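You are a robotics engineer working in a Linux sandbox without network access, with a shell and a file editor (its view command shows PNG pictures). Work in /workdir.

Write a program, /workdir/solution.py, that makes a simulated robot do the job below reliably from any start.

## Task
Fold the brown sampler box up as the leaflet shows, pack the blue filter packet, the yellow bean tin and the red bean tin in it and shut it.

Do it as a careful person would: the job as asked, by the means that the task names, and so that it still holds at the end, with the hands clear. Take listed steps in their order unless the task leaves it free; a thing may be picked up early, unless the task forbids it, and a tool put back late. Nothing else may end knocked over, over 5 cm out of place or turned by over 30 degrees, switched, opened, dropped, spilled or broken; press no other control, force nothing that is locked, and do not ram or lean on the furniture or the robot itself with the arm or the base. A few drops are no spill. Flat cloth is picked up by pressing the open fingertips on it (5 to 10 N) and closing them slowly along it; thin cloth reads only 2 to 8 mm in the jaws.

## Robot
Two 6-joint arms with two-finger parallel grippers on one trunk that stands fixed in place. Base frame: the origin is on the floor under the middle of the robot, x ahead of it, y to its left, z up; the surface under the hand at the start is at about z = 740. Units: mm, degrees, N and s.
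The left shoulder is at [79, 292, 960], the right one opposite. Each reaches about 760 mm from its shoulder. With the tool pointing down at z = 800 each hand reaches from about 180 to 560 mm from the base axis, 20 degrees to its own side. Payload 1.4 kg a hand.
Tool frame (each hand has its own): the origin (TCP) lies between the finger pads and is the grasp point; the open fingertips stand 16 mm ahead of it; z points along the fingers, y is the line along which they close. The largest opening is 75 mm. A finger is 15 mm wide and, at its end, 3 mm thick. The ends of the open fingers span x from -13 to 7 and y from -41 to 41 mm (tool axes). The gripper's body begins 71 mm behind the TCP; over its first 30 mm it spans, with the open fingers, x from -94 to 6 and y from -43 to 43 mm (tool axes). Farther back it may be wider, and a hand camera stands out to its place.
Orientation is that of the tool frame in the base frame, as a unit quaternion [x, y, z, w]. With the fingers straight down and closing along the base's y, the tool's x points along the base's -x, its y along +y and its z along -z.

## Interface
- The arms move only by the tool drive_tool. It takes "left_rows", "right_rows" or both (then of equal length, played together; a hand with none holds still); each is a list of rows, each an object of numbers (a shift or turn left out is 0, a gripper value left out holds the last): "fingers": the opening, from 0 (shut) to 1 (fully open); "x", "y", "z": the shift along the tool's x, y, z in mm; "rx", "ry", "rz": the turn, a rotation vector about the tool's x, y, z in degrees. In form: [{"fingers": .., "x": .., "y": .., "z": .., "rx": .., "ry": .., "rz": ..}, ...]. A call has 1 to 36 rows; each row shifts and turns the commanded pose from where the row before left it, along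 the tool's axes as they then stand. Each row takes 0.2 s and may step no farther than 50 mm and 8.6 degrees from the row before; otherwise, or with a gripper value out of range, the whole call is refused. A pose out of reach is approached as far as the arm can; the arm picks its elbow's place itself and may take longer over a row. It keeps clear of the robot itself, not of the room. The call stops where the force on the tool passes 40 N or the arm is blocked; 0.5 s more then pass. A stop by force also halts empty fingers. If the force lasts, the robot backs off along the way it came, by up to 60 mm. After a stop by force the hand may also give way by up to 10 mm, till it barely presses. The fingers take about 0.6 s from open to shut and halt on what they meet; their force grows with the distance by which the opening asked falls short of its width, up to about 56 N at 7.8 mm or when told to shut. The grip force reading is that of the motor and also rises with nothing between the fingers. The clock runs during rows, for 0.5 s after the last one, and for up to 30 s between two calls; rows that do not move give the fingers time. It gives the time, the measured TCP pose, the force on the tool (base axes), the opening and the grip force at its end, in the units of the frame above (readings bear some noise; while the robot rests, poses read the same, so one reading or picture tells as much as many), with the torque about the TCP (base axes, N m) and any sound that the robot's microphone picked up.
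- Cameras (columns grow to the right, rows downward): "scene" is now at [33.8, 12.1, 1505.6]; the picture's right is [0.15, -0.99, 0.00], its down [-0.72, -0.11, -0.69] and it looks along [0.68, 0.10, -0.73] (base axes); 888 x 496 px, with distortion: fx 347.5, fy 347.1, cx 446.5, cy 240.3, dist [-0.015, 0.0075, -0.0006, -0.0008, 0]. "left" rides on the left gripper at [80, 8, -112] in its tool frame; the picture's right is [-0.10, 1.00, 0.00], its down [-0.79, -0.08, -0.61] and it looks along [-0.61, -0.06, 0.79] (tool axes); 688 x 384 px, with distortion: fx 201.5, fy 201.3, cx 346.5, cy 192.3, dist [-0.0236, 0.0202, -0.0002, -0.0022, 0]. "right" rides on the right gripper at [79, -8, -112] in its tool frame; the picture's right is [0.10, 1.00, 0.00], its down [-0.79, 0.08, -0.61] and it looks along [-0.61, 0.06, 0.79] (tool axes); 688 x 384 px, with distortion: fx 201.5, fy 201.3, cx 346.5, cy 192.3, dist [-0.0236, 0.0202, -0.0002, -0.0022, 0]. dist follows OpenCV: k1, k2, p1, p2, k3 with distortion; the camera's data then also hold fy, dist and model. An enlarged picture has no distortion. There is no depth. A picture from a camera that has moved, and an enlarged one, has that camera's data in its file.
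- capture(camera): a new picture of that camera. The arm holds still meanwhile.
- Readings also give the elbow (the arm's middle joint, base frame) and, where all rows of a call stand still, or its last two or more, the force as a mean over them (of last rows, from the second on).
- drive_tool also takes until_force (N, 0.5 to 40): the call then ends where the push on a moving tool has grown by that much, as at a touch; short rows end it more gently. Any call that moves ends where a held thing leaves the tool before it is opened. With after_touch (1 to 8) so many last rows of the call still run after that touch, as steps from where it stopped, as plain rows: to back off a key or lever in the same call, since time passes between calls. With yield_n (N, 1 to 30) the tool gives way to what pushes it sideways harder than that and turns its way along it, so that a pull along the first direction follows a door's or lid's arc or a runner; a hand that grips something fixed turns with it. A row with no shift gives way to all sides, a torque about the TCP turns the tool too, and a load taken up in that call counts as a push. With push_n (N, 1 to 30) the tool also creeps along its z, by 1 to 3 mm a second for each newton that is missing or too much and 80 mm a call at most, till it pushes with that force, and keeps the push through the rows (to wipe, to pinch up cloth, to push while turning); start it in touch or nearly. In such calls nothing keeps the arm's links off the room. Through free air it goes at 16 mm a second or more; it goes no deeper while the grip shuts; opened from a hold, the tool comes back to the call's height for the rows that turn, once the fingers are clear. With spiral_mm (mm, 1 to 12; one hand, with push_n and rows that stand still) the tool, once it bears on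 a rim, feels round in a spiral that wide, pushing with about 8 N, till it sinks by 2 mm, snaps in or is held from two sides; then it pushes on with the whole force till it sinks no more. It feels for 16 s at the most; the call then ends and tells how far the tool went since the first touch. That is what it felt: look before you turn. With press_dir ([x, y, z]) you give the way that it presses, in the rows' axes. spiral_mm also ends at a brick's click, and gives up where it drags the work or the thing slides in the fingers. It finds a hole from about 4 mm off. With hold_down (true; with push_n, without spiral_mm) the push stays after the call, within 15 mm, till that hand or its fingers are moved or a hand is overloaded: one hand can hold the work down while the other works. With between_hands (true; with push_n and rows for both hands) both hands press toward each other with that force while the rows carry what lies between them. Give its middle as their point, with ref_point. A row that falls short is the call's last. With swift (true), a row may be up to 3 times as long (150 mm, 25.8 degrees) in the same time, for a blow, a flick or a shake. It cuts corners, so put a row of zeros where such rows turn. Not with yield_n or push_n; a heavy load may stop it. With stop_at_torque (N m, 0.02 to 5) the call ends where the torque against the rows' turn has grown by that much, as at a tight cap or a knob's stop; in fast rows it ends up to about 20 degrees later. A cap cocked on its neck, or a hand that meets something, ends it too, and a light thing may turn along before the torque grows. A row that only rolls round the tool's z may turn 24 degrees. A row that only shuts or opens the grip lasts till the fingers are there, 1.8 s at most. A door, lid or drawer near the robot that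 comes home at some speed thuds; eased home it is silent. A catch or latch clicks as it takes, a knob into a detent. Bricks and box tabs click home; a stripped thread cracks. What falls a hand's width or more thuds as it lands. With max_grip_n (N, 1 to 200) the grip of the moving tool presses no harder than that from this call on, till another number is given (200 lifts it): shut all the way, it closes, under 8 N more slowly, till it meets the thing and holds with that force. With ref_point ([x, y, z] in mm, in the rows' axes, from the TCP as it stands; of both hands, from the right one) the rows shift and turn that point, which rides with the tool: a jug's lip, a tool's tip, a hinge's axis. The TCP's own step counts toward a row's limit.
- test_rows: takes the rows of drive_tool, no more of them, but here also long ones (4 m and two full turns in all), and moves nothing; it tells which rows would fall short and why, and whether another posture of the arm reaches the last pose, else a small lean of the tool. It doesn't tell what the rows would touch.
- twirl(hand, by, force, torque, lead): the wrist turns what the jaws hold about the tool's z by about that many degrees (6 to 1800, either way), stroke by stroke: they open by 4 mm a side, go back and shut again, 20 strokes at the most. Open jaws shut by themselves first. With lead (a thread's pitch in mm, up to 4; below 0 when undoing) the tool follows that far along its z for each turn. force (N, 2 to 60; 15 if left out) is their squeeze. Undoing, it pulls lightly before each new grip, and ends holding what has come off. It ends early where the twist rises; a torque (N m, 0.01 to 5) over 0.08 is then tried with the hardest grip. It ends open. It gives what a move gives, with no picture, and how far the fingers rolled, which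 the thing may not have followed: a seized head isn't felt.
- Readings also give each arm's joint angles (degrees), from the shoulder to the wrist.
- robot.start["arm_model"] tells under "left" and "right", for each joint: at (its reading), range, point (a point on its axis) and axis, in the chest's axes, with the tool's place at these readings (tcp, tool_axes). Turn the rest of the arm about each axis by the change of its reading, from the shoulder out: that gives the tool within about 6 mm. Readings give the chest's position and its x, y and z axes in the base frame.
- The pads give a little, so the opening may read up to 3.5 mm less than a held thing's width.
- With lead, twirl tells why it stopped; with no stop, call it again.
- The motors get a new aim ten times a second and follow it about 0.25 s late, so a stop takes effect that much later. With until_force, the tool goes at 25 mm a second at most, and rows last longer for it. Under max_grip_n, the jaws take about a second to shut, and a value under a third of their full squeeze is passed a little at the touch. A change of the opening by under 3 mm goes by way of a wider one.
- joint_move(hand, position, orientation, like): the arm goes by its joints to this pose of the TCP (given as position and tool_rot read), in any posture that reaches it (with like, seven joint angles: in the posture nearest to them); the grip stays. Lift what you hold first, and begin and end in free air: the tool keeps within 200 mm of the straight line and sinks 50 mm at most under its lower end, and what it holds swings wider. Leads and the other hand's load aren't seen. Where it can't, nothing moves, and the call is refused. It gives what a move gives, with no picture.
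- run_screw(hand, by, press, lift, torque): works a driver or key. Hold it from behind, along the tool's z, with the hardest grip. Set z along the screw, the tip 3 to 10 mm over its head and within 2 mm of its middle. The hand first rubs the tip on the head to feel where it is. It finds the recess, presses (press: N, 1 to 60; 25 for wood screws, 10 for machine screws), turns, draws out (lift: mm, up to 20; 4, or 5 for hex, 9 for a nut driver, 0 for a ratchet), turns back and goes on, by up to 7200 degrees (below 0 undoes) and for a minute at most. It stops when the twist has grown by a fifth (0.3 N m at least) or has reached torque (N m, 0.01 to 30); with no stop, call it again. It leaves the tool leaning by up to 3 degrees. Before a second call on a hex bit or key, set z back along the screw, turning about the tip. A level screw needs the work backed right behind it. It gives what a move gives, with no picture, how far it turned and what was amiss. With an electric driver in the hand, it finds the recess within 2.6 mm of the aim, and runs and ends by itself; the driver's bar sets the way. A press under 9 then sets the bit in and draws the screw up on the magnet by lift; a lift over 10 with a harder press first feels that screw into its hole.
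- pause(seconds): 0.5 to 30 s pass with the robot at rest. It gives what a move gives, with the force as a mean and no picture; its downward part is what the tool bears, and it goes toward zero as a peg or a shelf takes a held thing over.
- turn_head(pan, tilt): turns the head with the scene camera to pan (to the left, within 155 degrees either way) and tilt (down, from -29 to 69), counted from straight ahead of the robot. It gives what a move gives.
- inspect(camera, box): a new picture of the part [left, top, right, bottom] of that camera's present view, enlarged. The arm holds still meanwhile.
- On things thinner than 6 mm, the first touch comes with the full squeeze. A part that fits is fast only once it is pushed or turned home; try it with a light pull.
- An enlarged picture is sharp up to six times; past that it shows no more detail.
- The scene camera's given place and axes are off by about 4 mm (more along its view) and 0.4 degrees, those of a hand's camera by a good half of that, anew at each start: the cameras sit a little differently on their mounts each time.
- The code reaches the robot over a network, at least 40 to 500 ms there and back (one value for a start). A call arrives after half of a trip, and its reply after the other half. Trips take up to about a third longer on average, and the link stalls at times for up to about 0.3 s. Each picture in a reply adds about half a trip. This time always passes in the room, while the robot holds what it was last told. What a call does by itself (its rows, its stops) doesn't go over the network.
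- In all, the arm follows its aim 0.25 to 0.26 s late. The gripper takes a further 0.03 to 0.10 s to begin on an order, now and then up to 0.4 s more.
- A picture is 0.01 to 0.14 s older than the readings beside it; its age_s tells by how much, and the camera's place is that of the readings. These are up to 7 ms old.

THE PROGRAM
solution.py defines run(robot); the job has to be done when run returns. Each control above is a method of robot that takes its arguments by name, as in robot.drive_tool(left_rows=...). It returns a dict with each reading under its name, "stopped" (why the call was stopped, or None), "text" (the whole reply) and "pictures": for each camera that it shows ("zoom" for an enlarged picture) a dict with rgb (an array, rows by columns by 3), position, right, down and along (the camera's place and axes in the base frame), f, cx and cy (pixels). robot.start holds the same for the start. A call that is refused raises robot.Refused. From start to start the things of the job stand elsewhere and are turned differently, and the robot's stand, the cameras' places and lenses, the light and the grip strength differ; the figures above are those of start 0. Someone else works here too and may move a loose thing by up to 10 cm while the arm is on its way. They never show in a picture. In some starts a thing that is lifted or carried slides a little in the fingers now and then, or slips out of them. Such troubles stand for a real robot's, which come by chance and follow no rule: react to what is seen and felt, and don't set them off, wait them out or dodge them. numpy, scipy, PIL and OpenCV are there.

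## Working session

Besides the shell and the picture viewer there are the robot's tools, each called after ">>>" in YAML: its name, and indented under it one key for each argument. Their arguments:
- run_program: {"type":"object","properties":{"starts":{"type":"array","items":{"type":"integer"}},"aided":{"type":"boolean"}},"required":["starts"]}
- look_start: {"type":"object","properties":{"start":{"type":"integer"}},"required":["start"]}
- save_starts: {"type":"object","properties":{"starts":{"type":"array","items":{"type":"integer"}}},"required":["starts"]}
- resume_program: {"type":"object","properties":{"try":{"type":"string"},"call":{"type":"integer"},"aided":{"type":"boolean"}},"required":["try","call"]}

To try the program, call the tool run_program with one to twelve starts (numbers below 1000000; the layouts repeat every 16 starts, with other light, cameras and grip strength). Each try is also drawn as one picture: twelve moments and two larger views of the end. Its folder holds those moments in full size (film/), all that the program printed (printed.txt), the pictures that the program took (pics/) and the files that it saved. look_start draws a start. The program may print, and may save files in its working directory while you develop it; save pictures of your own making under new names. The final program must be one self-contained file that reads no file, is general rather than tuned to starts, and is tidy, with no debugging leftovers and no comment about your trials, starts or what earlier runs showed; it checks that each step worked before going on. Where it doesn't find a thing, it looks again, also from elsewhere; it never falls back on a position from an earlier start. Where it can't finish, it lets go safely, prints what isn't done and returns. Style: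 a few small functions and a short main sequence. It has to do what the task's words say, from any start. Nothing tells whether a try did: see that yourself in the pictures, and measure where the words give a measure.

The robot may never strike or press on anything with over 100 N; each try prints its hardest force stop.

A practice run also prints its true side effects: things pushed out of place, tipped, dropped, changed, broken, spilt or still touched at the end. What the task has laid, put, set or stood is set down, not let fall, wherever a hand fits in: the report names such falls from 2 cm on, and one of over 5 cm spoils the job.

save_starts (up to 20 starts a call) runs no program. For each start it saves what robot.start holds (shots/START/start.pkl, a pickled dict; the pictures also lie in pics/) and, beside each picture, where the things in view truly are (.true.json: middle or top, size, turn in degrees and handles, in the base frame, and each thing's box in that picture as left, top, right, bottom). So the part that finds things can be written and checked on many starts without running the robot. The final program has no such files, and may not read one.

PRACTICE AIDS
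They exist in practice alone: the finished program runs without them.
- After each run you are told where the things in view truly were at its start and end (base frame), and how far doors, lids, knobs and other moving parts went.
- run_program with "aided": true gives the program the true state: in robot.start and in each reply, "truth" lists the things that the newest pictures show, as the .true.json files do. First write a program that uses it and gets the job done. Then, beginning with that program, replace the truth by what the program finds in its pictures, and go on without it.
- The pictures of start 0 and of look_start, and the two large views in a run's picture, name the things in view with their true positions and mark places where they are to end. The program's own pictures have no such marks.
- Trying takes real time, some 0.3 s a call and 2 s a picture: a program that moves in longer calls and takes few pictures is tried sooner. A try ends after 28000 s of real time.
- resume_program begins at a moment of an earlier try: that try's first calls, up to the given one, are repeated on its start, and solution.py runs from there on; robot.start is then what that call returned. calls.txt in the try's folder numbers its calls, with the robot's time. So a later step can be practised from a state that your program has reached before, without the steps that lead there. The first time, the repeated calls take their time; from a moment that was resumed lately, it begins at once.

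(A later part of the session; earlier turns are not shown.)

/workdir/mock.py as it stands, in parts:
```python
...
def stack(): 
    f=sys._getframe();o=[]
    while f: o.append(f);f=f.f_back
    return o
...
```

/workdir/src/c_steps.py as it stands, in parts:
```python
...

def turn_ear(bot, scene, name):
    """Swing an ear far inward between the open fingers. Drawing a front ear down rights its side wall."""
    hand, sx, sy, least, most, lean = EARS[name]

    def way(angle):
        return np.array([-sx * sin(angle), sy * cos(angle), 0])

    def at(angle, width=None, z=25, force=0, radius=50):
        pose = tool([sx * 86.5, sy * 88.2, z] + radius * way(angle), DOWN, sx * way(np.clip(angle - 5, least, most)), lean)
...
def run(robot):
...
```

```bash
cd /workdir; for s in 17 25; do echo "== $s"; awk '/STEP shutting the lid 0/{f=1} f' runs/053_start$s/log.txt | grep -vE "press_on|let_go|travel" | head -17 | cut -c1-170; done
```

```text
== 17
743 STEP shutting the lid 0 t 1324 real 2328 cpu 40
756    .push_lid:6 r tip [  -0.6 -297.4  115.5] e [-0.6 -1.7  2.2] 0.3 F [0 0 1] w 0.0 g 44.4
757    .push_lid:7 r tip [  0.3  30.2 131.1] e [0.3 0.4 2.8] 0.5 F [0 0 1] w 0.0 g 44.5
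758    .tuck_lid:7 l tip [  1.8 100.3 114.1] e [ 1.5 -0.7 -1.6] 0.5 F [ 1  1 -2] w 0.0 g 44.5
759   SEE nw=89 fw=91 nfe=90 ffe=90 nbe=85 fbe=93 nwi=89 fwi=100 F=90 T=81 I=98 B=90 L=56 flap=79 | [435.3  31.9] 1 moved [ 0.  1. -0.]
760    .tuck_lid:11 l tip [-0.2 68.6 89.2] e [-0.2 -0.2  0.8] 0.4 F [-5  1  2] w 0.0 g 44.0
760    .tuck_lid:11 r tip [-0.9 40.9 96.4] e [-0.9 -3.  -0.7] 0.4 F [-2 -2  1] w 0.0 g 44.5
761    .tuck_lid:11 l tip [ 1.9 68.4 81.5] e [ 1.9 -2.9 21.3] 4.1 F [-1 11 14] w 0.0 g 44.3
761    .tuck_lid:11 r tip [ 0.3 42.9 91.9] e [ 0.3 -6.5 19.5] 0.3 F [-2 -7 19] w 0.0 g 44.2
762    .tuck_lid:13 l tip [  0.7 140.6 117.7] e [ 0.7  0.4 -0.4] 0.7 F [-2 -1 -1] w 0.0 g 44.2
763     PEEK B=90 L=74 flap=91
764    .tuck_lid:14 r tip [ 0.2 46.1 92. ] e [ 0.2 -4.2 29.7] 1.7 F [ 1 -9 28] w 0.0 g 44.8
764 TROUBLE the lid does not go in
765    .back_off:8 r tip [ -1.3  42.  119.5] e [-1.3 -0.1 -1.5] 1.1 F [-3 -3  0] w 19.9 g 0.0
767    .back_off:8 l tip [  1.7 161.9 166.5] e [ 1.7 -1.4 -0.8] 0.7 F [ 0  0 -2] w 19.9 g 0.0
769   GOODS {'blue filter packet': array([399.,  56., -90.]), 'yellow bean tin': array([477.,  55., -60.]), 'red bean tin': array([435., -13., 121.])}
770   SEE nw=89 fw=91 nfe=90 ffe=90 nbe=85 fbe=93 nwi=89 fwi=100 F=90 T=81 I=98 B=44 L=40 flap=80 | [435.3  31.9] 1 moved [ 0.  0. -0.]
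== 25
799 STEP shutting the lid 0 t 1221 real 2275 cpu 43
809    .push_lid:6 r tip [   1.2 -296.2  115.4] e [ 1.2 -0.7  1.9] 0.4 F [-1  0  0] w 0.0 g 43.4
810    .push_lid:7 r tip [ -1.9  30.6 129.2] e [-1.9  0.8  0.9] 0.3 F [-4 -4 -1] w 0.0 g 43.0
811    .tuck_lid:7 l tip [ -0.9 102.3 114.5] e [-0.1  0.9 -1.6] 0.4 F [ 0  0 -2] w 0.0 g 43.5
812   SEE nw=90 fw=91 nfe=90 ffe=90 nbe=87 fbe=93 nwi=90 fwi=92 F=90 T=82 I=98 B=90 L=56 flap=78 | [382.3  23.4] -2 moved [ 0.  0. -0.]
813    .tuck_lid:11 l tip [ 0.1 68.8 89.6] e [0.1 0.1 1.3] 0.5 F [0 2 0] w 0.0 g 43.7
813    .tuck_lid:11 r tip [-0.7 42.1 98.9] e [-0.7 -1.6  0.9] 0.3 F [2 0 2] w 0.0 g 43.4
814    .tuck_lid:11 l tip [-0.2 70.1 61.8] e [-0.2 -1.2  1.6] 0.1 F [-3  1  0] w 0.0 g 44.1
814    .tuck_lid:11 r tip [-1.5 46.3 73.2] e [-1.5 -3.   0. ] 0.4 F [-1 -1  2] w 0.0 g 43.6
815    .tuck_lid:13 l tip [ -0.1 140.1 117.5] e [-0.1 -0.1 -0.6] 0.4 F [ 2  0 -2] w 0.0 g 43.7
816     PEEK B=90 L=84 flap=92
817    .tuck_lid:14 r tip [-1.3 47.2 61.1] e [-1.3 -3.1 -1.9] 0.8 F [-4 -2  2] w 0.0 g 43.3
818    .press_lid:2 r tip [ 0.1 47.9 47.3] e [ 0.1 -2.4 -0.3] 0.6 F [2 1 5] w 0.0 g 43.4
820    .press_lid:4 r tip [  0.7  50.5 133.9] e [ 0.7 -0.  -2. ] 0.4 F [ 0  0 -2] w 0.0 g 43.9
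824   SEE nw=90 fw=91 nfe=90 ffe=90 nbe=87 fbe=93 nwi=90 fwi=92 F=90 T=82 I=98 B=90 L=56 flap=78 | [382.3  23.4] -2 moved [ 0.  0. -0.]
824 STEP shutting the lid 1 t 1272 real 2367 cpu 43
835    .push_lid:6 r tip [  0.2  13.2 158.5] e [0.2 1.2 2.4] 0.3 F [1 1 2] w 0.0 g 43.4
```

```bash
cd /workdir; ls runs/053_start17/pics/*.png | tail -16; cat tmp/mont.py
```

```text
runs/053_start17/pics/816_zoom.png
runs/053_start17/pics/820_zoom.png
runs/053_start17/pics/824_left.png
runs/053_start17/pics/830_scene.png
runs/053_start17/pics/831_zoom.png
runs/053_start17/pics/843_zoom.png
runs/053_start17/pics/847_zoom.png
runs/053_start17/pics/851_left.png
runs/053_start17/pics/857_scene.png
runs/053_start17/pics/858_zoom.png
runs/053_start17/pics/870_zoom.png
runs/053_start17/pics/878_scene.png
runs/053_start17/pics/879_zoom.png
runs/053_start17/pics/891_zoom.png
runs/053_start17/pics/896_scene.png
runs/053_start17/pics/897_zoom.png
import cv2, numpy as np, sys
cols=int(sys.argv[1]); w=int(sys.argv[2])
ims=[]
for f in sys.argv[3:]:
    i=cv2.imread(f); i=cv2.resize(i,(w,int(w*0.5586)),interpolation=cv2.INTER_AREA)
    g=np.clip((i/255.)**0.75*255,0,255).astype('u1')
    cv2.putText(g,f.split('/')[-1][:-4],(4,16),0,.55,(0,255,0),1); ims.append(g)
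while len(ims)%cols: ims.append(ims[0]*0)
cv2.imwrite('/workdir/tmp/a.png',np.vstack([np.hstack(ims[i:i+cols]) for i in range(0,len(ims),cols)]))
```

```bash
cd /workdir; P=runs/053_start17/pics; python3 tmp/mont.py 2 800 $P/816_zoom.png $P/820_zoom.png $P/824_left.png $P/831_zoom.png
```

```text
(no output)
```

View /workdir/tmp/a.png

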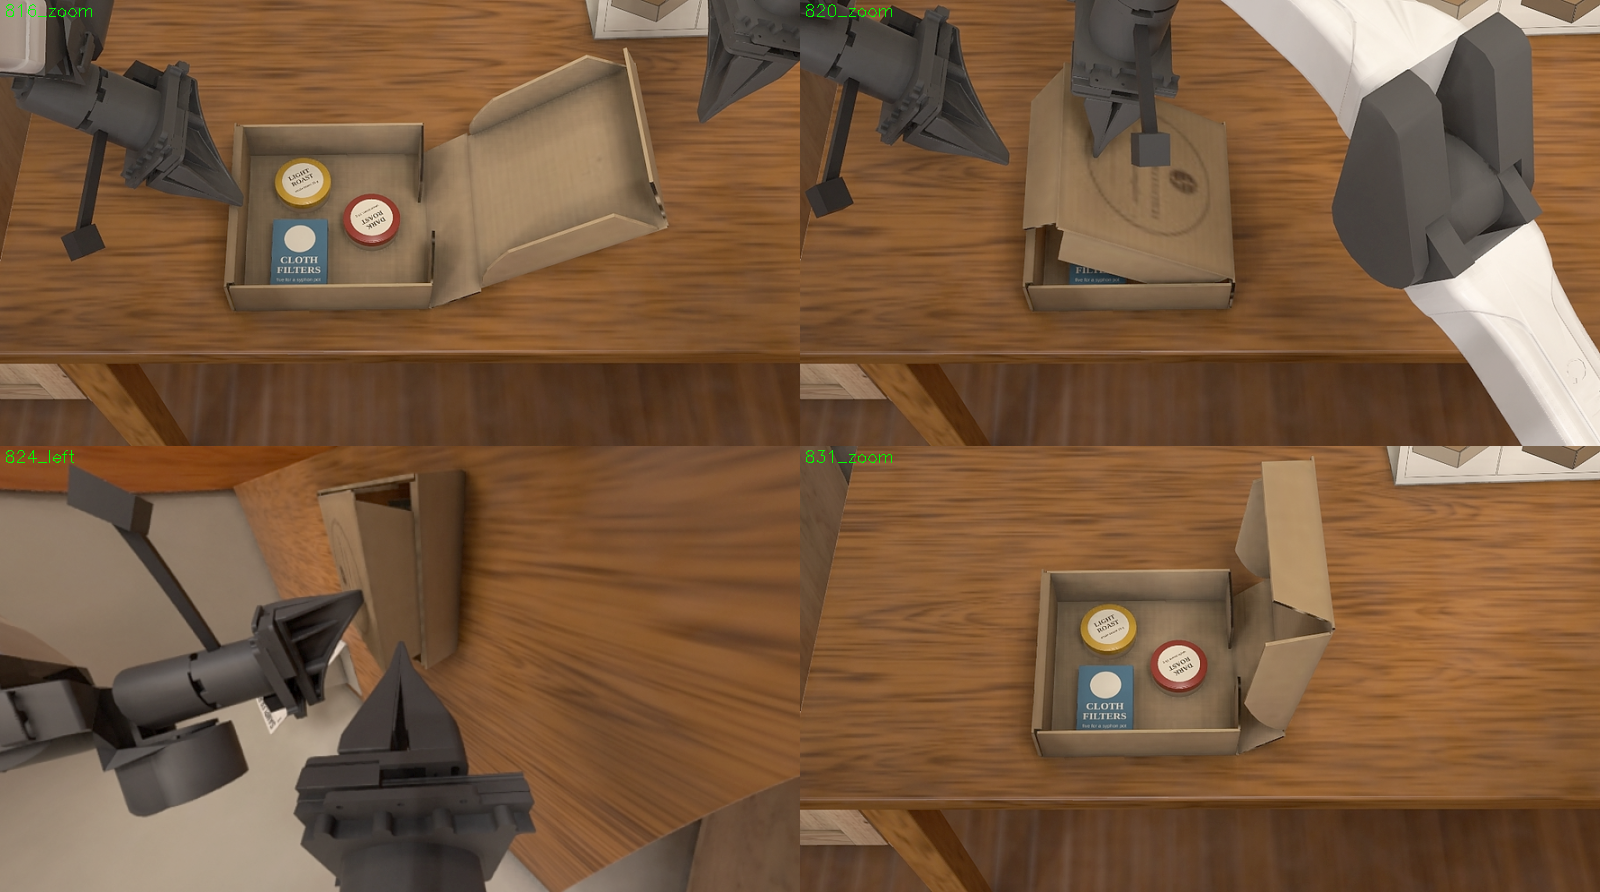

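```bash
cd /workdir; cat > tmp/lag.py <<'E'
import pickle,sys
rec=pickle.load(open("runs/053_start%s/rec.pkl"%sys.argv[1],"rb"))
S={"right side":"nw","left side":"fw","right front ear":"nfe","left front ear":"ffe","right back ear":"nbe","left back ear":"fbe","right lid wing":"nwi","left lid wing":"fwi","front wall":"F","wall top":"T","inner wall":"I","back wall":"B","lid":"L","lid flap":"fl"}
for i,r in enumerate(rec):
    if r["tag"]=="cal" or not int(sys.argv[2])<=i<int(sys.argv[3]): continue
    print(i,r["cam"][0]+"z"*r["zoom"],r["tag"] if isinstance(r["tag"],str) else r["tag"][0],len(r["truth"])," ".join("%s=%.0f"%(S[t["name"][18:]],t["now"]) for t in r["truth"] if "now" in t and abs(t["now"])>.7))
E
python3 tmp/lag.py 17 38 62; python3 -c "
import pickle
r=pickle.load(open('/workdir/runs/053_start17/rec.pkl','rb'))
print(r[45]['pic']); print([t['name'] for t in r[45]['truth']]); print(r[45]['truth'][1])"
```

```text
38 sz pinch 12 
39 sz hover 16 nw=26
40 sz pinch 12 
41 sz hover 16 nw=36
42 sz bring_home 11 
43 sz hover 16 nw=46 fw=1
44 sz fold? 16 nw=85 fw=1
45 sz fold 11 nbe=-13 fwi=1
46 sz hover 16 nw=87 nbe=-13 nfe=-13 fw=1
47 sz fold? 16 nw=90 nbe=-13 nfe=-13 fw=1
48 sz fold 11 nbe=-43 fwi=1
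49 sz hover 16 fw=1 fwi=1 nw=96 nbe=-43
50 sz pinch 11 nbe=-43 fwi=1
51 sz hover 16 fw=16 fwi=1 nw=95 nbe=-43
52 sz pinch 11 nbe=-43
53 sz hover 16 fw=27 nw=95 nbe=-43
54 sz pinch 11 nbe=-43
55 sz hover 16 fw=36 nw=95 nbe=-43
56 sz fold? 16 fw=86 nw=95 nbe=-43
57 sz fold 11 nbe=-43
58 sz hover 16 fbe=-36 fw=94 ffe=-37 nw=95 nbe=-43 nfe=-43
59 sz fold? 16 fbe=-36 fw=90 B=-1 ffe=-37 nw=95 nbe=-43 nfe=-43
60 sz fold 12 nbe=-43 fbe=-37
61 sz hover 16 nfe=-43 ffe=-40 nw=94 fw=95 nbe=-43
{'position': array([1.880e+01, 1.000e-01, 1.486e+03]), 'right': array([ 0.0017, -1.    ,  0.    ]), 'down': array([-0.8836, -0.0015, -0.4682]), 'along': array([ 4.682e-01,  8.000e-04, -8.836e-01]), 'f': 988.7, 'cx': 244.1, 'cy': 279.4, 'age_s': 0.023}
['brown sampler box', 'blue filter packet', 'brown sampler box inside', 'yellow bean tin', 'red bean tin', 'brown sampler box right lid wing', 'brown sampler box lid flap', 'brown sampler box lid', 'brown sampler box right back ear', 'brown sampler box back wall', 'brown sampler box left lid wing']
{'name': 'blue filter packet', 'centre': [442.0, 275.0, 749.0], 'size': [52.0, 72.0, 18.0], 'yaw': -157.0, 'tilt': 0, 'foot_top_z': [740.0, 758.0]}
```

```bash
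cd /workdir; cat > tmp/data.py <<'E'
import pickle,glob,re,json,numpy as np,os
NAMES={"right side":"near wall","left side":"far wall","right front ear":"near front ear","left front ear":"far front ear","right back ear":"near back ear","left back ear":"far back ear","right lid wing":"near wing","left lid wing":"far wing"}
HINGES=list(NAMES.values())+["front wall","wall top","inner wall","back wall","lid","lid flap"]
SHORT=dict(zip(HINGES,"nw fw nfe ffe nbe fbe nwi fwi F T I B L flap".split()))
def listed(r): return {NAMES.get(t["name"][18:],t["name"][18:]):t["now"] for t in r["truth"] if "now" in t}
def load(d):
    rec=pickle.load(open(d+"/rec.pkl","rb"))
    files=[f for f in sorted(glob.glob(d+"/pics/*.png"),key=lambda f:int(os.path.basename(f).split("_")[0])) if not os.path.basename(f).startswith("000_")]
    k=0;A=dict.fromkeys(HINGES,0.)
    for i,r in enumerate(rec):
        want="zoom" if r["zoom"] else r["cam"]
        while k<len(files):
            f=files[k];k+=1
            if f.endswith(want+".png"):
                j=json.load(open(f[:-4]+".json"))
                if np.allclose(j["position"],r["pic"]["position"],atol=.3) and abs(j["cx"]-r["pic"]["cx"])<.2: r["file"]=f;break
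        r["what"]=r["tag"] if isinstance(r["tag"],str) else r["tag"][0];r["names"]=() if isinstance(r["tag"],str) else r["tag"][1]
        L=listed(r);r["sure"]=set(L)
        if r["what"] not in("hover",) and not r["what"].endswith("?"):
            nxt=[q for q in rec[i+1:i+3]]
            for q in nxt:
                t=q["tag"] if isinstance(q["tag"],str) else q["tag"][0]
                if t not in("hover","goods","look_again","all"): break
                for n,v in listed(q).items():
                    if n not in L: L[n]=v;r["sure"].add(n)
        A.update(L);r["true"]=dict(A)
    return rec
E
cat > tmp/s53.py <<'E'
import sys;sys.path.insert(0,"tmp")
from data import *
for d in sorted(glob.glob("runs/053_start*")):
    rec=load(d);out=[]
    for r in rec:
        if r["what"] in("fold","turn_ear"):
            n=r["names"][0];out.append("%s=%.0f%s"%(SHORT[n],r["true"][n],"" if n in r["sure"] else "?")+("(%.0f)"%r["true"][n.replace("wall","front ear")] if n.endswith("wall") else ""))
    print(d[-2:],sum("file" in r for r in rec),len(rec)," ".join(out))
E
python3 tmp/s53.py
```

```text
16 88 88 nw=94(-39) nw=96(-39) fw=91(-28) fw=95(-40) ffe=88 nfe=-10 nfe=80
17 142 142 nw=87(-13) nw=96(-13) fw=94(-37) fw=95(-40) ffe=87 nfe=-10 nfe=87 nbe=84 fbe=94 nwi=92 fwi=96 fwi=101 flap=79
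18 84 84 nw=87(-13) nw=96(-13) fw=85(-6) fw=93(-33) ffe=87 nfe=88
20 76 76 nw=46(-0) nw=87(-0)
21 87 87 nw=91(-27) nw=96(-27) fw=54(0) fw=88(-13) ffe=86 nfe=87
22 86 86 nw=95(-40) nw=96(-40) fw=94(-37) fw=95(-40) ffe=87 nfe=-13 nfe=86
24 84 84 nw=88(-17) nw=96(-17) fw=87(-13) ffe=82 nfe=-24 nfe=81
25 146 146 nw=91(-25) nw=95(-25) fw=87(-13) fw=94(-38) ffe=86 nfe=86 nbe=86 fbe=94 nwi=92 fwi=92 flap=78
26 73 73 
29 134 134 nw=93(-34) nw=96(-34) fw=92(-30) fw=95(-41) ffe=88 nfe=86 nbe=76 nbe=83 fbe=93 nwi=92 fwi=92 flap=78
30 83 83 nw=87(-12) nw=95(-12) fw=86(-11) fw=94(-38) ffe=88 nfe=86
31 134 134 nw=95(-41) nw=96(-41) fw=93(-35) fw=95(-41) ffe=88 nfe=-10 nfe=87 nbe=87 fbe=93 nwi=93 fwi=93 flap=80
```

```bash
cd /workdir; cat > tmp/top2.py <<'E'
import sys;sys.path.insert(0,"tmp")
from data import *
import cv2
def first(d):
    f=sorted(glob.glob(d+"/pics/*_scene.png"))[1];j=json.load(open(f[:-4]+".json"));return f,j
ds=sorted(glob.glob("runs/053_start*"))+["runs/052_start3","runs/052_start11","runs/052_start12"]
ims=[]
for d in ds:
    f,j=first(d);im=cv2.imread(f)
    X,Y=np.meshgrid(np.arange(860,120,-3.),np.arange(640,-760,-3.),indexing="ij")
    P=np.stack([X,Y,X*0+740],-1)-j["position"]
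    u,v,w=P@j["right"],P@j["down"],P@j["along"]
    o=cv2.remap(im,(u/w*j["f"]+j["cx"]).astype("f4"),(v/w*j["f"]+j["cy"]).astype("f4"),1)
    o=((o/255.)**.75*255).astype("u1");cv2.putText(o,str(int(d.split("start")[1])%16),(4,16),0,.6,(0,255,0),2);ims.append(o)
ims.append(ims[0]*0)
cv2.imwrite("tmp/a.png",np.vstack([np.hstack(ims[i:i+4]) for i in range(0,16,4)]))
print(j)
E
python3 tmp/top2.py
```

```text
{'position': [18.9, 0.1, 1486.2], 'right': [0.0013, -1.0, 0.0], 'down': [-0.883, -0.0011, -0.4693], 'along': [0.4693, 0.0006, -0.883], 'f': 356.2, 'cx': 446.5, 'cy': 240.3, 'fy': 355.9, 'dist': [-0.015, 0.0075, -0.0006, -0.0008, 0], 'model': 'radial', 'age_s': 0.054}
```

View /workdir/tmp/a.png

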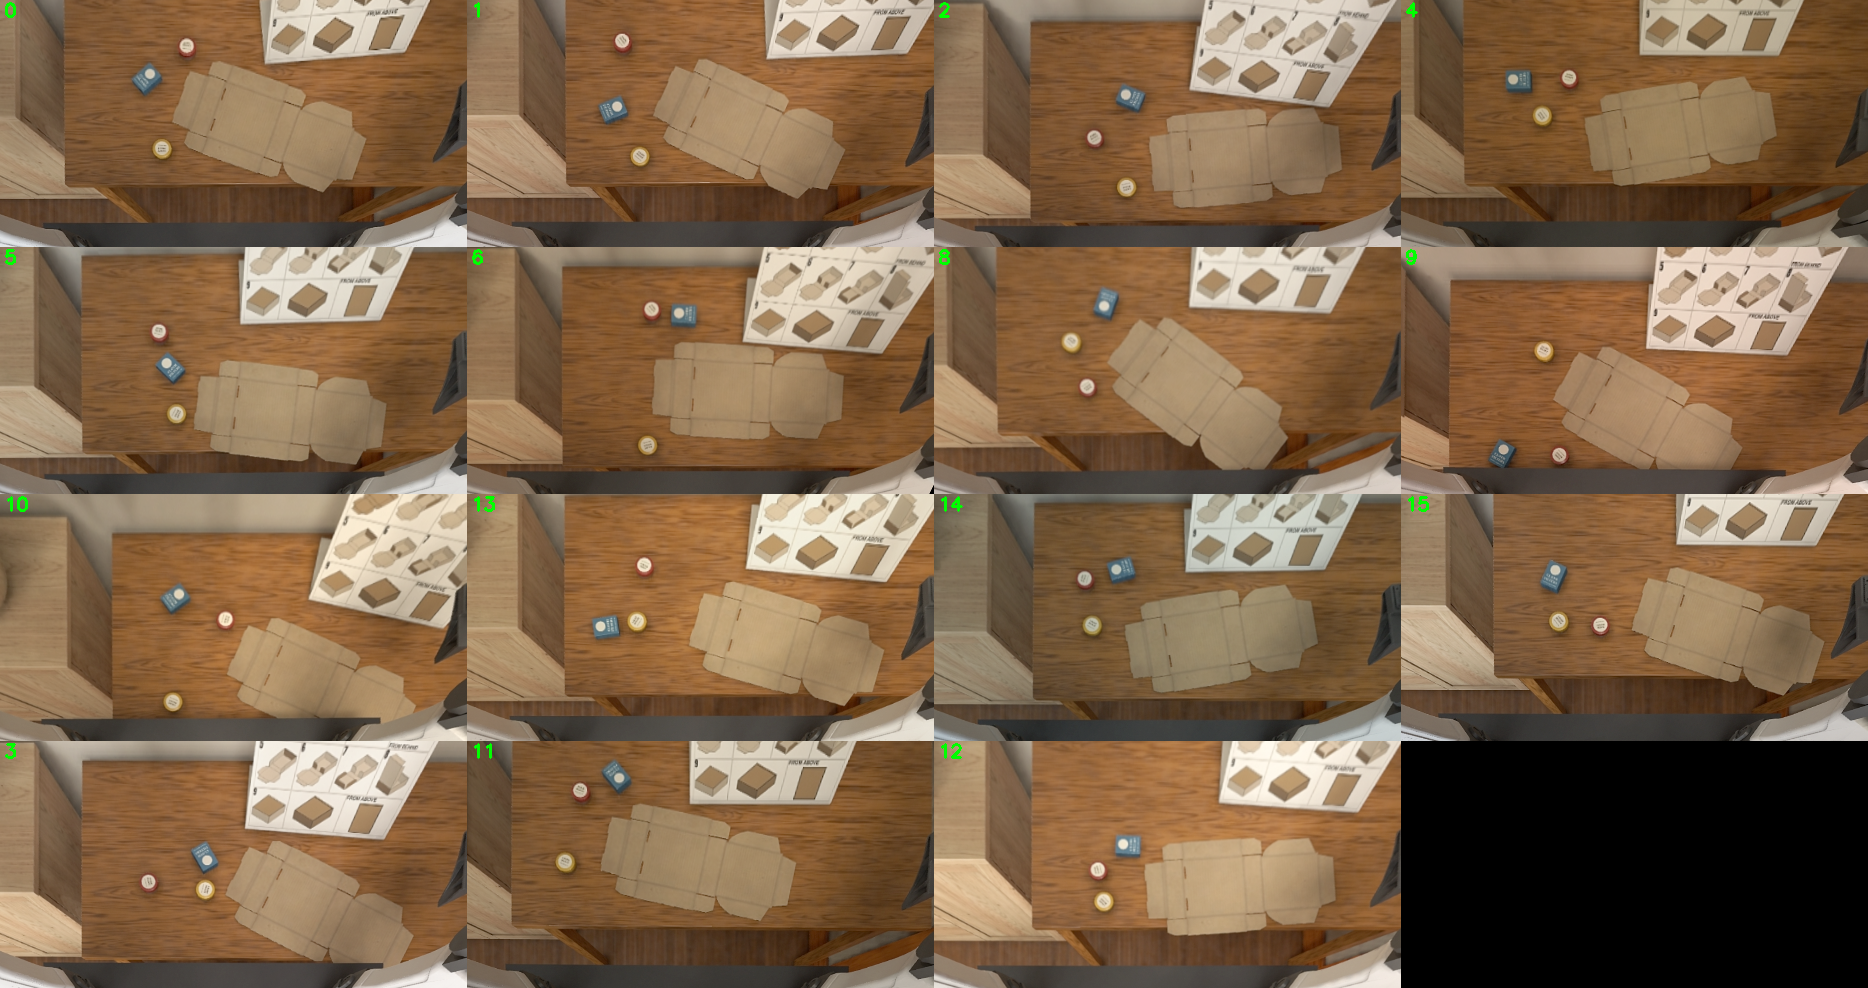

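```bash
cd /workdir; python3 - <<'E'
import re
old=open("vis0.py").read()
for n in("outline_samples","project","fit_outline"): print(re.search(r"^def %s\(.*?(?=^\S|\Z)"%n,old,re.S|re.M)[0])
E
grep -h CAL runs/053_start*/log.txt | cut -c1-170 | head -8; cat mock.py | head -50
```

```text
def outline_samples(step=5):
    P=[];N=[]
    for a,b in zip(OUT,np.roll(OUT,-1,0)):
        L=np.linalg.norm(b-a)
        if L<9: continue
        t=(b-a)/L
        for s in np.linspace(3,L-3,max(2,int(L/step))): P.append(a+t*s);N.append([-t[1],t[0]])
    return np.c_[P,np.full(len(P),2.8)],np.c_[N,np.zeros(len(N))]

def project(pic,Pc):
    x=Pc[...,0]/Pc[...,2];y=Pc[...,1]/Pc[...,2]
    if "dist" in pic:
        k1,k2,p1,p2,k3=pic["dist"];r2=np.minimum(x*x+y*y,9);g=1+k1*r2+k2*r2*r2+k3*r2**3
        x,y=x*g+2*p1*x*y+p2*(r2+2*x*x),y*g+p1*(r2+2*y*y)+2*p2*x*y
    return np.stack([x*pic["f"]+pic["cx"],y*pic.get("fy",pic["f"])+pic["cy"]],-1)

def fit_outline(pic,C,draw=None):
    """C: box->camera"""
    rgb=pic["rgb"].astype(float);H,W=rgb.shape[:2]
    P,N=outline_samples()
    lg=np.log(gaussian_filter(rgb,(.6,.6,0))+8)
    def samp(uv,im=lg): return np.stack([map_coordinates(im[...,c],[uv[...,1],uv[...,0]],order=1,mode='nearest') for c in range(3)],-1)
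    for reach in (22,14,8,4,3):
        Pc=ap(C,P);uv=project(pic,Pc);n=project(pic,ap(C,P+N))-uv;tt=project(pic,ap(C,P+N[:,[1,0,2]]*[1,-1,0]))-uv
        nn=tt[:,::-1]*[1,-1];nn/=np.linalg.norm(nn,axis=1)[:,None];nn*=np.sign((nn*n).sum(1))[:,None]
        ok=(Pc[:,2]>30)&(uv>5).all(1)&(uv[:,0]<W-5)&(uv[:,1]<H-5)&(np.abs(Pc[:,0])<2*Pc[:,2])
        s=np.arange(-reach-3,reach+3.1,.5)
        v=samp(uv[:,None]+s[None,:,None]*nn[:,None],gaussian_filter(rgb,(.5,.5,0)))
        l=np.log(v+8);red=l[...,0]-l[...,2];gr=l[...,0]-l[...,1]
        g=v[...,1]+v[...,2]
        k=3
        step=(g[:,:-2*k]-g[:,2*k:])/(g[:,:-2*k]+g[:,2*k:]+10)
        i=np.arange(len(s))[k:-k];inn=np.clip(i-5,0,len(s)-1);out=np.clip(i+5,0,len(s)-1)
        good=(red[:,inn]>0.25)&(gr[:,out]>gr[:,inn]+0.04)
        sc=np.where(good,step,0)
        j=sc.argmax(1);best=sc.max(1);ok&=(best>0.08)
        # half-level crossing
        d=np.zeros(len(P))
        for m in np.where(ok)[0]:
            a=j[m]+k;lo=max(a-4,0);hi=min(a+4,len(s)-1);w=np.maximum(g[m,lo:hi]-g[m,lo+1:hi+1],0)**2
            d[m]=(w*(s[lo:hi]+.25)).sum()/max(w.sum(),1e-9)
        tgt=uv+d[:,None]*nn
        def res(x): return ((project(pic,ap(C@twist(x),P[ok]))-tgt[ok])*nn[ok]).sum(1)
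        r=least_squares(res,np.zeros(6),loss='cauchy',f_scale=max(.5,reach/8));C=C@twist(r.x)
    e=np.abs(res(np.zeros(6)));
    if draw:
        im=cv2.resize(pic["rgb"][...,::-1],None,fx=2,fy=2)
        for p,o in zip(project(pic,ap(C,P)),ok):
            if np.isfinite(p).all() and np.abs(p).max()<5000: cv2.circle(im,tuple(((p+.25)*2).round().astype(int)),1,(0,255,0) if o else (0,0,255),-1)
        cv2.imwrite(draw,im)
    J=r.jac;cov=inv(J.T@J+1e-9*np.eye(6))*.25
    return C,int((e<1).sum()),np.median(e),cov

28 CAL left [ 0.4 -1.2 -0.1  0.   1.8  2.2 -1.4 -1.8 -6.6 -1.7  1.4  0.8 -0.1 -0.4 -0. ] [0.8 1.3 0.5 1.6 0.9 0.7]
53 CAL right [ 0.3 -1.1  0.7  0.4  0.5  4.3  6.2 -2.3 -4.  -0.3  0.6 -0.6  0.1 -0.   0. ] [0.6 0.7 1.  1.  1.1 1. ]
28 CAL left [ 0.2 -1.   0.2  1.2  2.2 -0.6  5.  -5.2 -6.3  2.6  0.6 -2.7 -0.1 -0.1  0. ] [0.8 1.1 0.9 1.2 1.3 1. ]
53 CAL right [ 0.5 -0.9  0.4 -0.6  2.8 -0.8  2.   5.5 -2.5 -3.1  0.2 -1.1 -0.2 -0.2 -0. ] [0.7 0.5 0.9 1.2 1.3 1. ]
28 CAL left [ 0.1 -0.7  0.4  1.3  0.9 -0.8  7.6 -4.2 -3.5 -1.3 -0.5 -2.4  0.2 -0.5  0. ] [0.7 0.7 0.6 1.2 1.2 1. ]
53 CAL right [-0.2 -1.6  0.3 -0.4  0.8 -2.6 -0.6  5.  -4.9  0.8  1.1 -3.5 -0.1  0.1 -0. ] [0.7 0.8 0.9 1.3 1.  1. ]
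28 CAL left [ 0.4 -0.8 -0.4  0.6  1.6  3.2  2.7 -0.9 -5.6 -0.5  0.3  0.2  0.2 -0.1 -0. ] [0.5 0.6 0.7 0.6 1.1 0.8]
53 CAL right [  0.1  -1.4  -0.   -4.9   1.8   2.6 -20.7   3.6  -5.9  -4.    1.2   1.6  -0.1   0.2   0. ] [0.7 0.6 0.7 1.2 0.7 1. ]
import sys,pickle,os,json,glob,numpy as np
os.makedirs("tmp/mock",exist_ok=True);src=open("solution.py").read();os.chdir("tmp/mock")
S=type(sys)("s");exec(compile(src,"solution.py","exec"),S.__dict__);S.MOCK=True
globals().update({k:v for k,v in S.__dict__.items() if not k.startswith("__")})
def stack(): 
    f=sys._getframe();o=[]
    while f: o.append(f);f=f.f_back
    return o
class Robot:
    class Refused(Exception): pass
    def __init__(s,n):
        s.start=pickle.load(open(f"../../shots/{n}/start.pkl","rb"));s.T={h:read_pose(s.start,h) for h in SIDE};s.t=0;s.w={h:75 for h in SIDE};s.worst={}
        s.start["truth"]=[t for f in glob.glob(f"../../shots/{n}/pics/*.true.json") for t in (lambda d:d if isinstance(d,list) else d["things"])(json.load(open(f)))]
    def reply(s,dt):
        s.t+=dt;r=dict(t=s.t,stopped=None,text="",truth=[],pictures={k:s.start["pictures"].get(k,s.start["pictures"]["scene"]) for k in("left","right","scene","zoom")})
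        names=[f.f_code.co_name for f in stack()]
        for h,T in s.T.items():
            w=s.w[h]
            if w<3: w=53 if "pick" in names or "put" in names else 8.5 if "hold_front" in names else 2.5
            r.update({h+"_position":T[:3,3],h+"_tool_rot":Rotation.from_matrix(T[:3,:3]).as_quat(),h+"_ft_force":np.array([0,0,5.1*("land" in names)]),h+"_torque":np.zeros(3),h+"_grip_width":w,h+"_grip_force":0})
        return r
    def note(s,hands):
        fr=[f for f in stack() if f.f_code.co_name=="bend" or f.f_code.co_name=="step"]
        who=next(f.f_code.co_name for f in stack()[3:] if f.f_code.co_name not in("call","go","land","lift","travel","hover"))
        key=((fr[0].f_locals.get("what") if fr else ""),who);b=S.BOT[0]
        d=norm(apply(s.T["left"],WRIST)-apply(s.T["right"],WRIST));o=s.worst.setdefault(key,[999,99,0,0,999])
        o[0]=min(o[0],d)
        for h in hands:
            q=b.arms[h].joints(s.T[h]);m=np.minimum(q-LOW,HIGH-q)
            if m.min()<o[1]: o[1]=m.min();o[2]=m.argmin()+1
            o[4]=min(o[4],apply(s.T[h],WRIST)[0]-30,apply(s.T[h],CAMERA)[0]-13 if apply(s.T[h],CAMERA)[2]<930 else 999)
        o[3]=max(o[3],TIPPED[0]);TIPPED[0]=0
    def drive_tool(s,max_grip_n=None,**kw):
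        for i in range(len(list(kw.values())[0])):
            for k,rows in kw.items():
                r=rows[i];h=k[:-5];v=np.array([r[c] for c in("x","y","z","rx","ry","rz")]);assert norm(v[:3])<=50 and norm(v[3:])<=8.6 and len(rows)<=36
                s.T[h]=s.T[h]@twist(v);s.w[h]=r.get("fingers",s.w[h]/75)*75
            s.note([k[:-5] for k in kw])
        return s.reply(.2*len(rows)+.8)
    def joint_move(s,hand,position,orientation,like): s.T[hand]=pose_of(Rotation.from_quat(orientation).as_matrix(),position);s.note([hand]);return s.reply(2)
    def pause(s,seconds): return s.reply(seconds)
    def capture(s,**k): return s.reply(.3)
    inspect=turn_head=capture
TIPPED=[0];wr=S.Arm.within_reach
def within(s,p): o=wr(s,p);TIPPED[0]=max(TIPPED[0],apart(o,p)[1]*(apply(p,TIP)[2]<800 or "lid" in str([f.f_code.co_name for f in stack()[:8]]))*(sys._getframe(1).f_code.co_name=="command"));return o
S.Arm.within_reach=within
def look(s,*names,who=1):
    f=sys._getframe(who).f_code.co_name;a=s.angles
    if f=="pinch": a[names[0]]+=13
    if f=="bring_home": a[names[0]]=44
```

```bash
cd /workdir; python3 - <<'E'
import sys;sys.path.insert(0,"tmp")
from data import *
import subprocess
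rec=load("runs/053_start29")
pick=[];seen={}
for r in rec:
    if r["zoom"] and r["what"]!="hover":
        k=(r["what"],r["names"]);seen[k]=r["file"]
fs=list(seen.values());print(len(fs),[ (k[0],k[1][:1]) for k in seen])
subprocess.run(["python3","tmp/mont.py","4","470"]+fs[1:])
E
```

```text
30 [('', ()), ('pinch', ('near wall',)), ('bring_home', ('near wall',)), ('fold?', ('near wall',)), ('fold', ('near wall',)), ('pinch', ('far wall',)), ('fold?', ('far wall',)), ('fold', ('far wall',)), ('pinch', ('inner wall',)), ('turn_ear', ('far front ear',)), ('look_again', ('all',)), ('turn_ear', ('near front ear',)), ('roll_front', ('front wall',)), ('press_front', ('front wall',)), ('turn_ear', ('near back ear',)), ('turn_ear', ('far back ear',)), ('move_over', ()), ('pinch', ('near wing',)), ('fold?', ('near wing',)), ('fold', ('near wing',)), ('pinch', ('far wing',)), ('fold?', ('far wing',)), ('fold', ('far wing',)), ('pinch', ('lid flap',)), ('fold?', ('lid flap',)), ('fold', ('lid flap',)), ('lift_lid', ('back wall',)), ('raise_back', ('back wall',)), ('tuck_lid?', ('back wall',)), ('press_lid', ('back wall',))]
```

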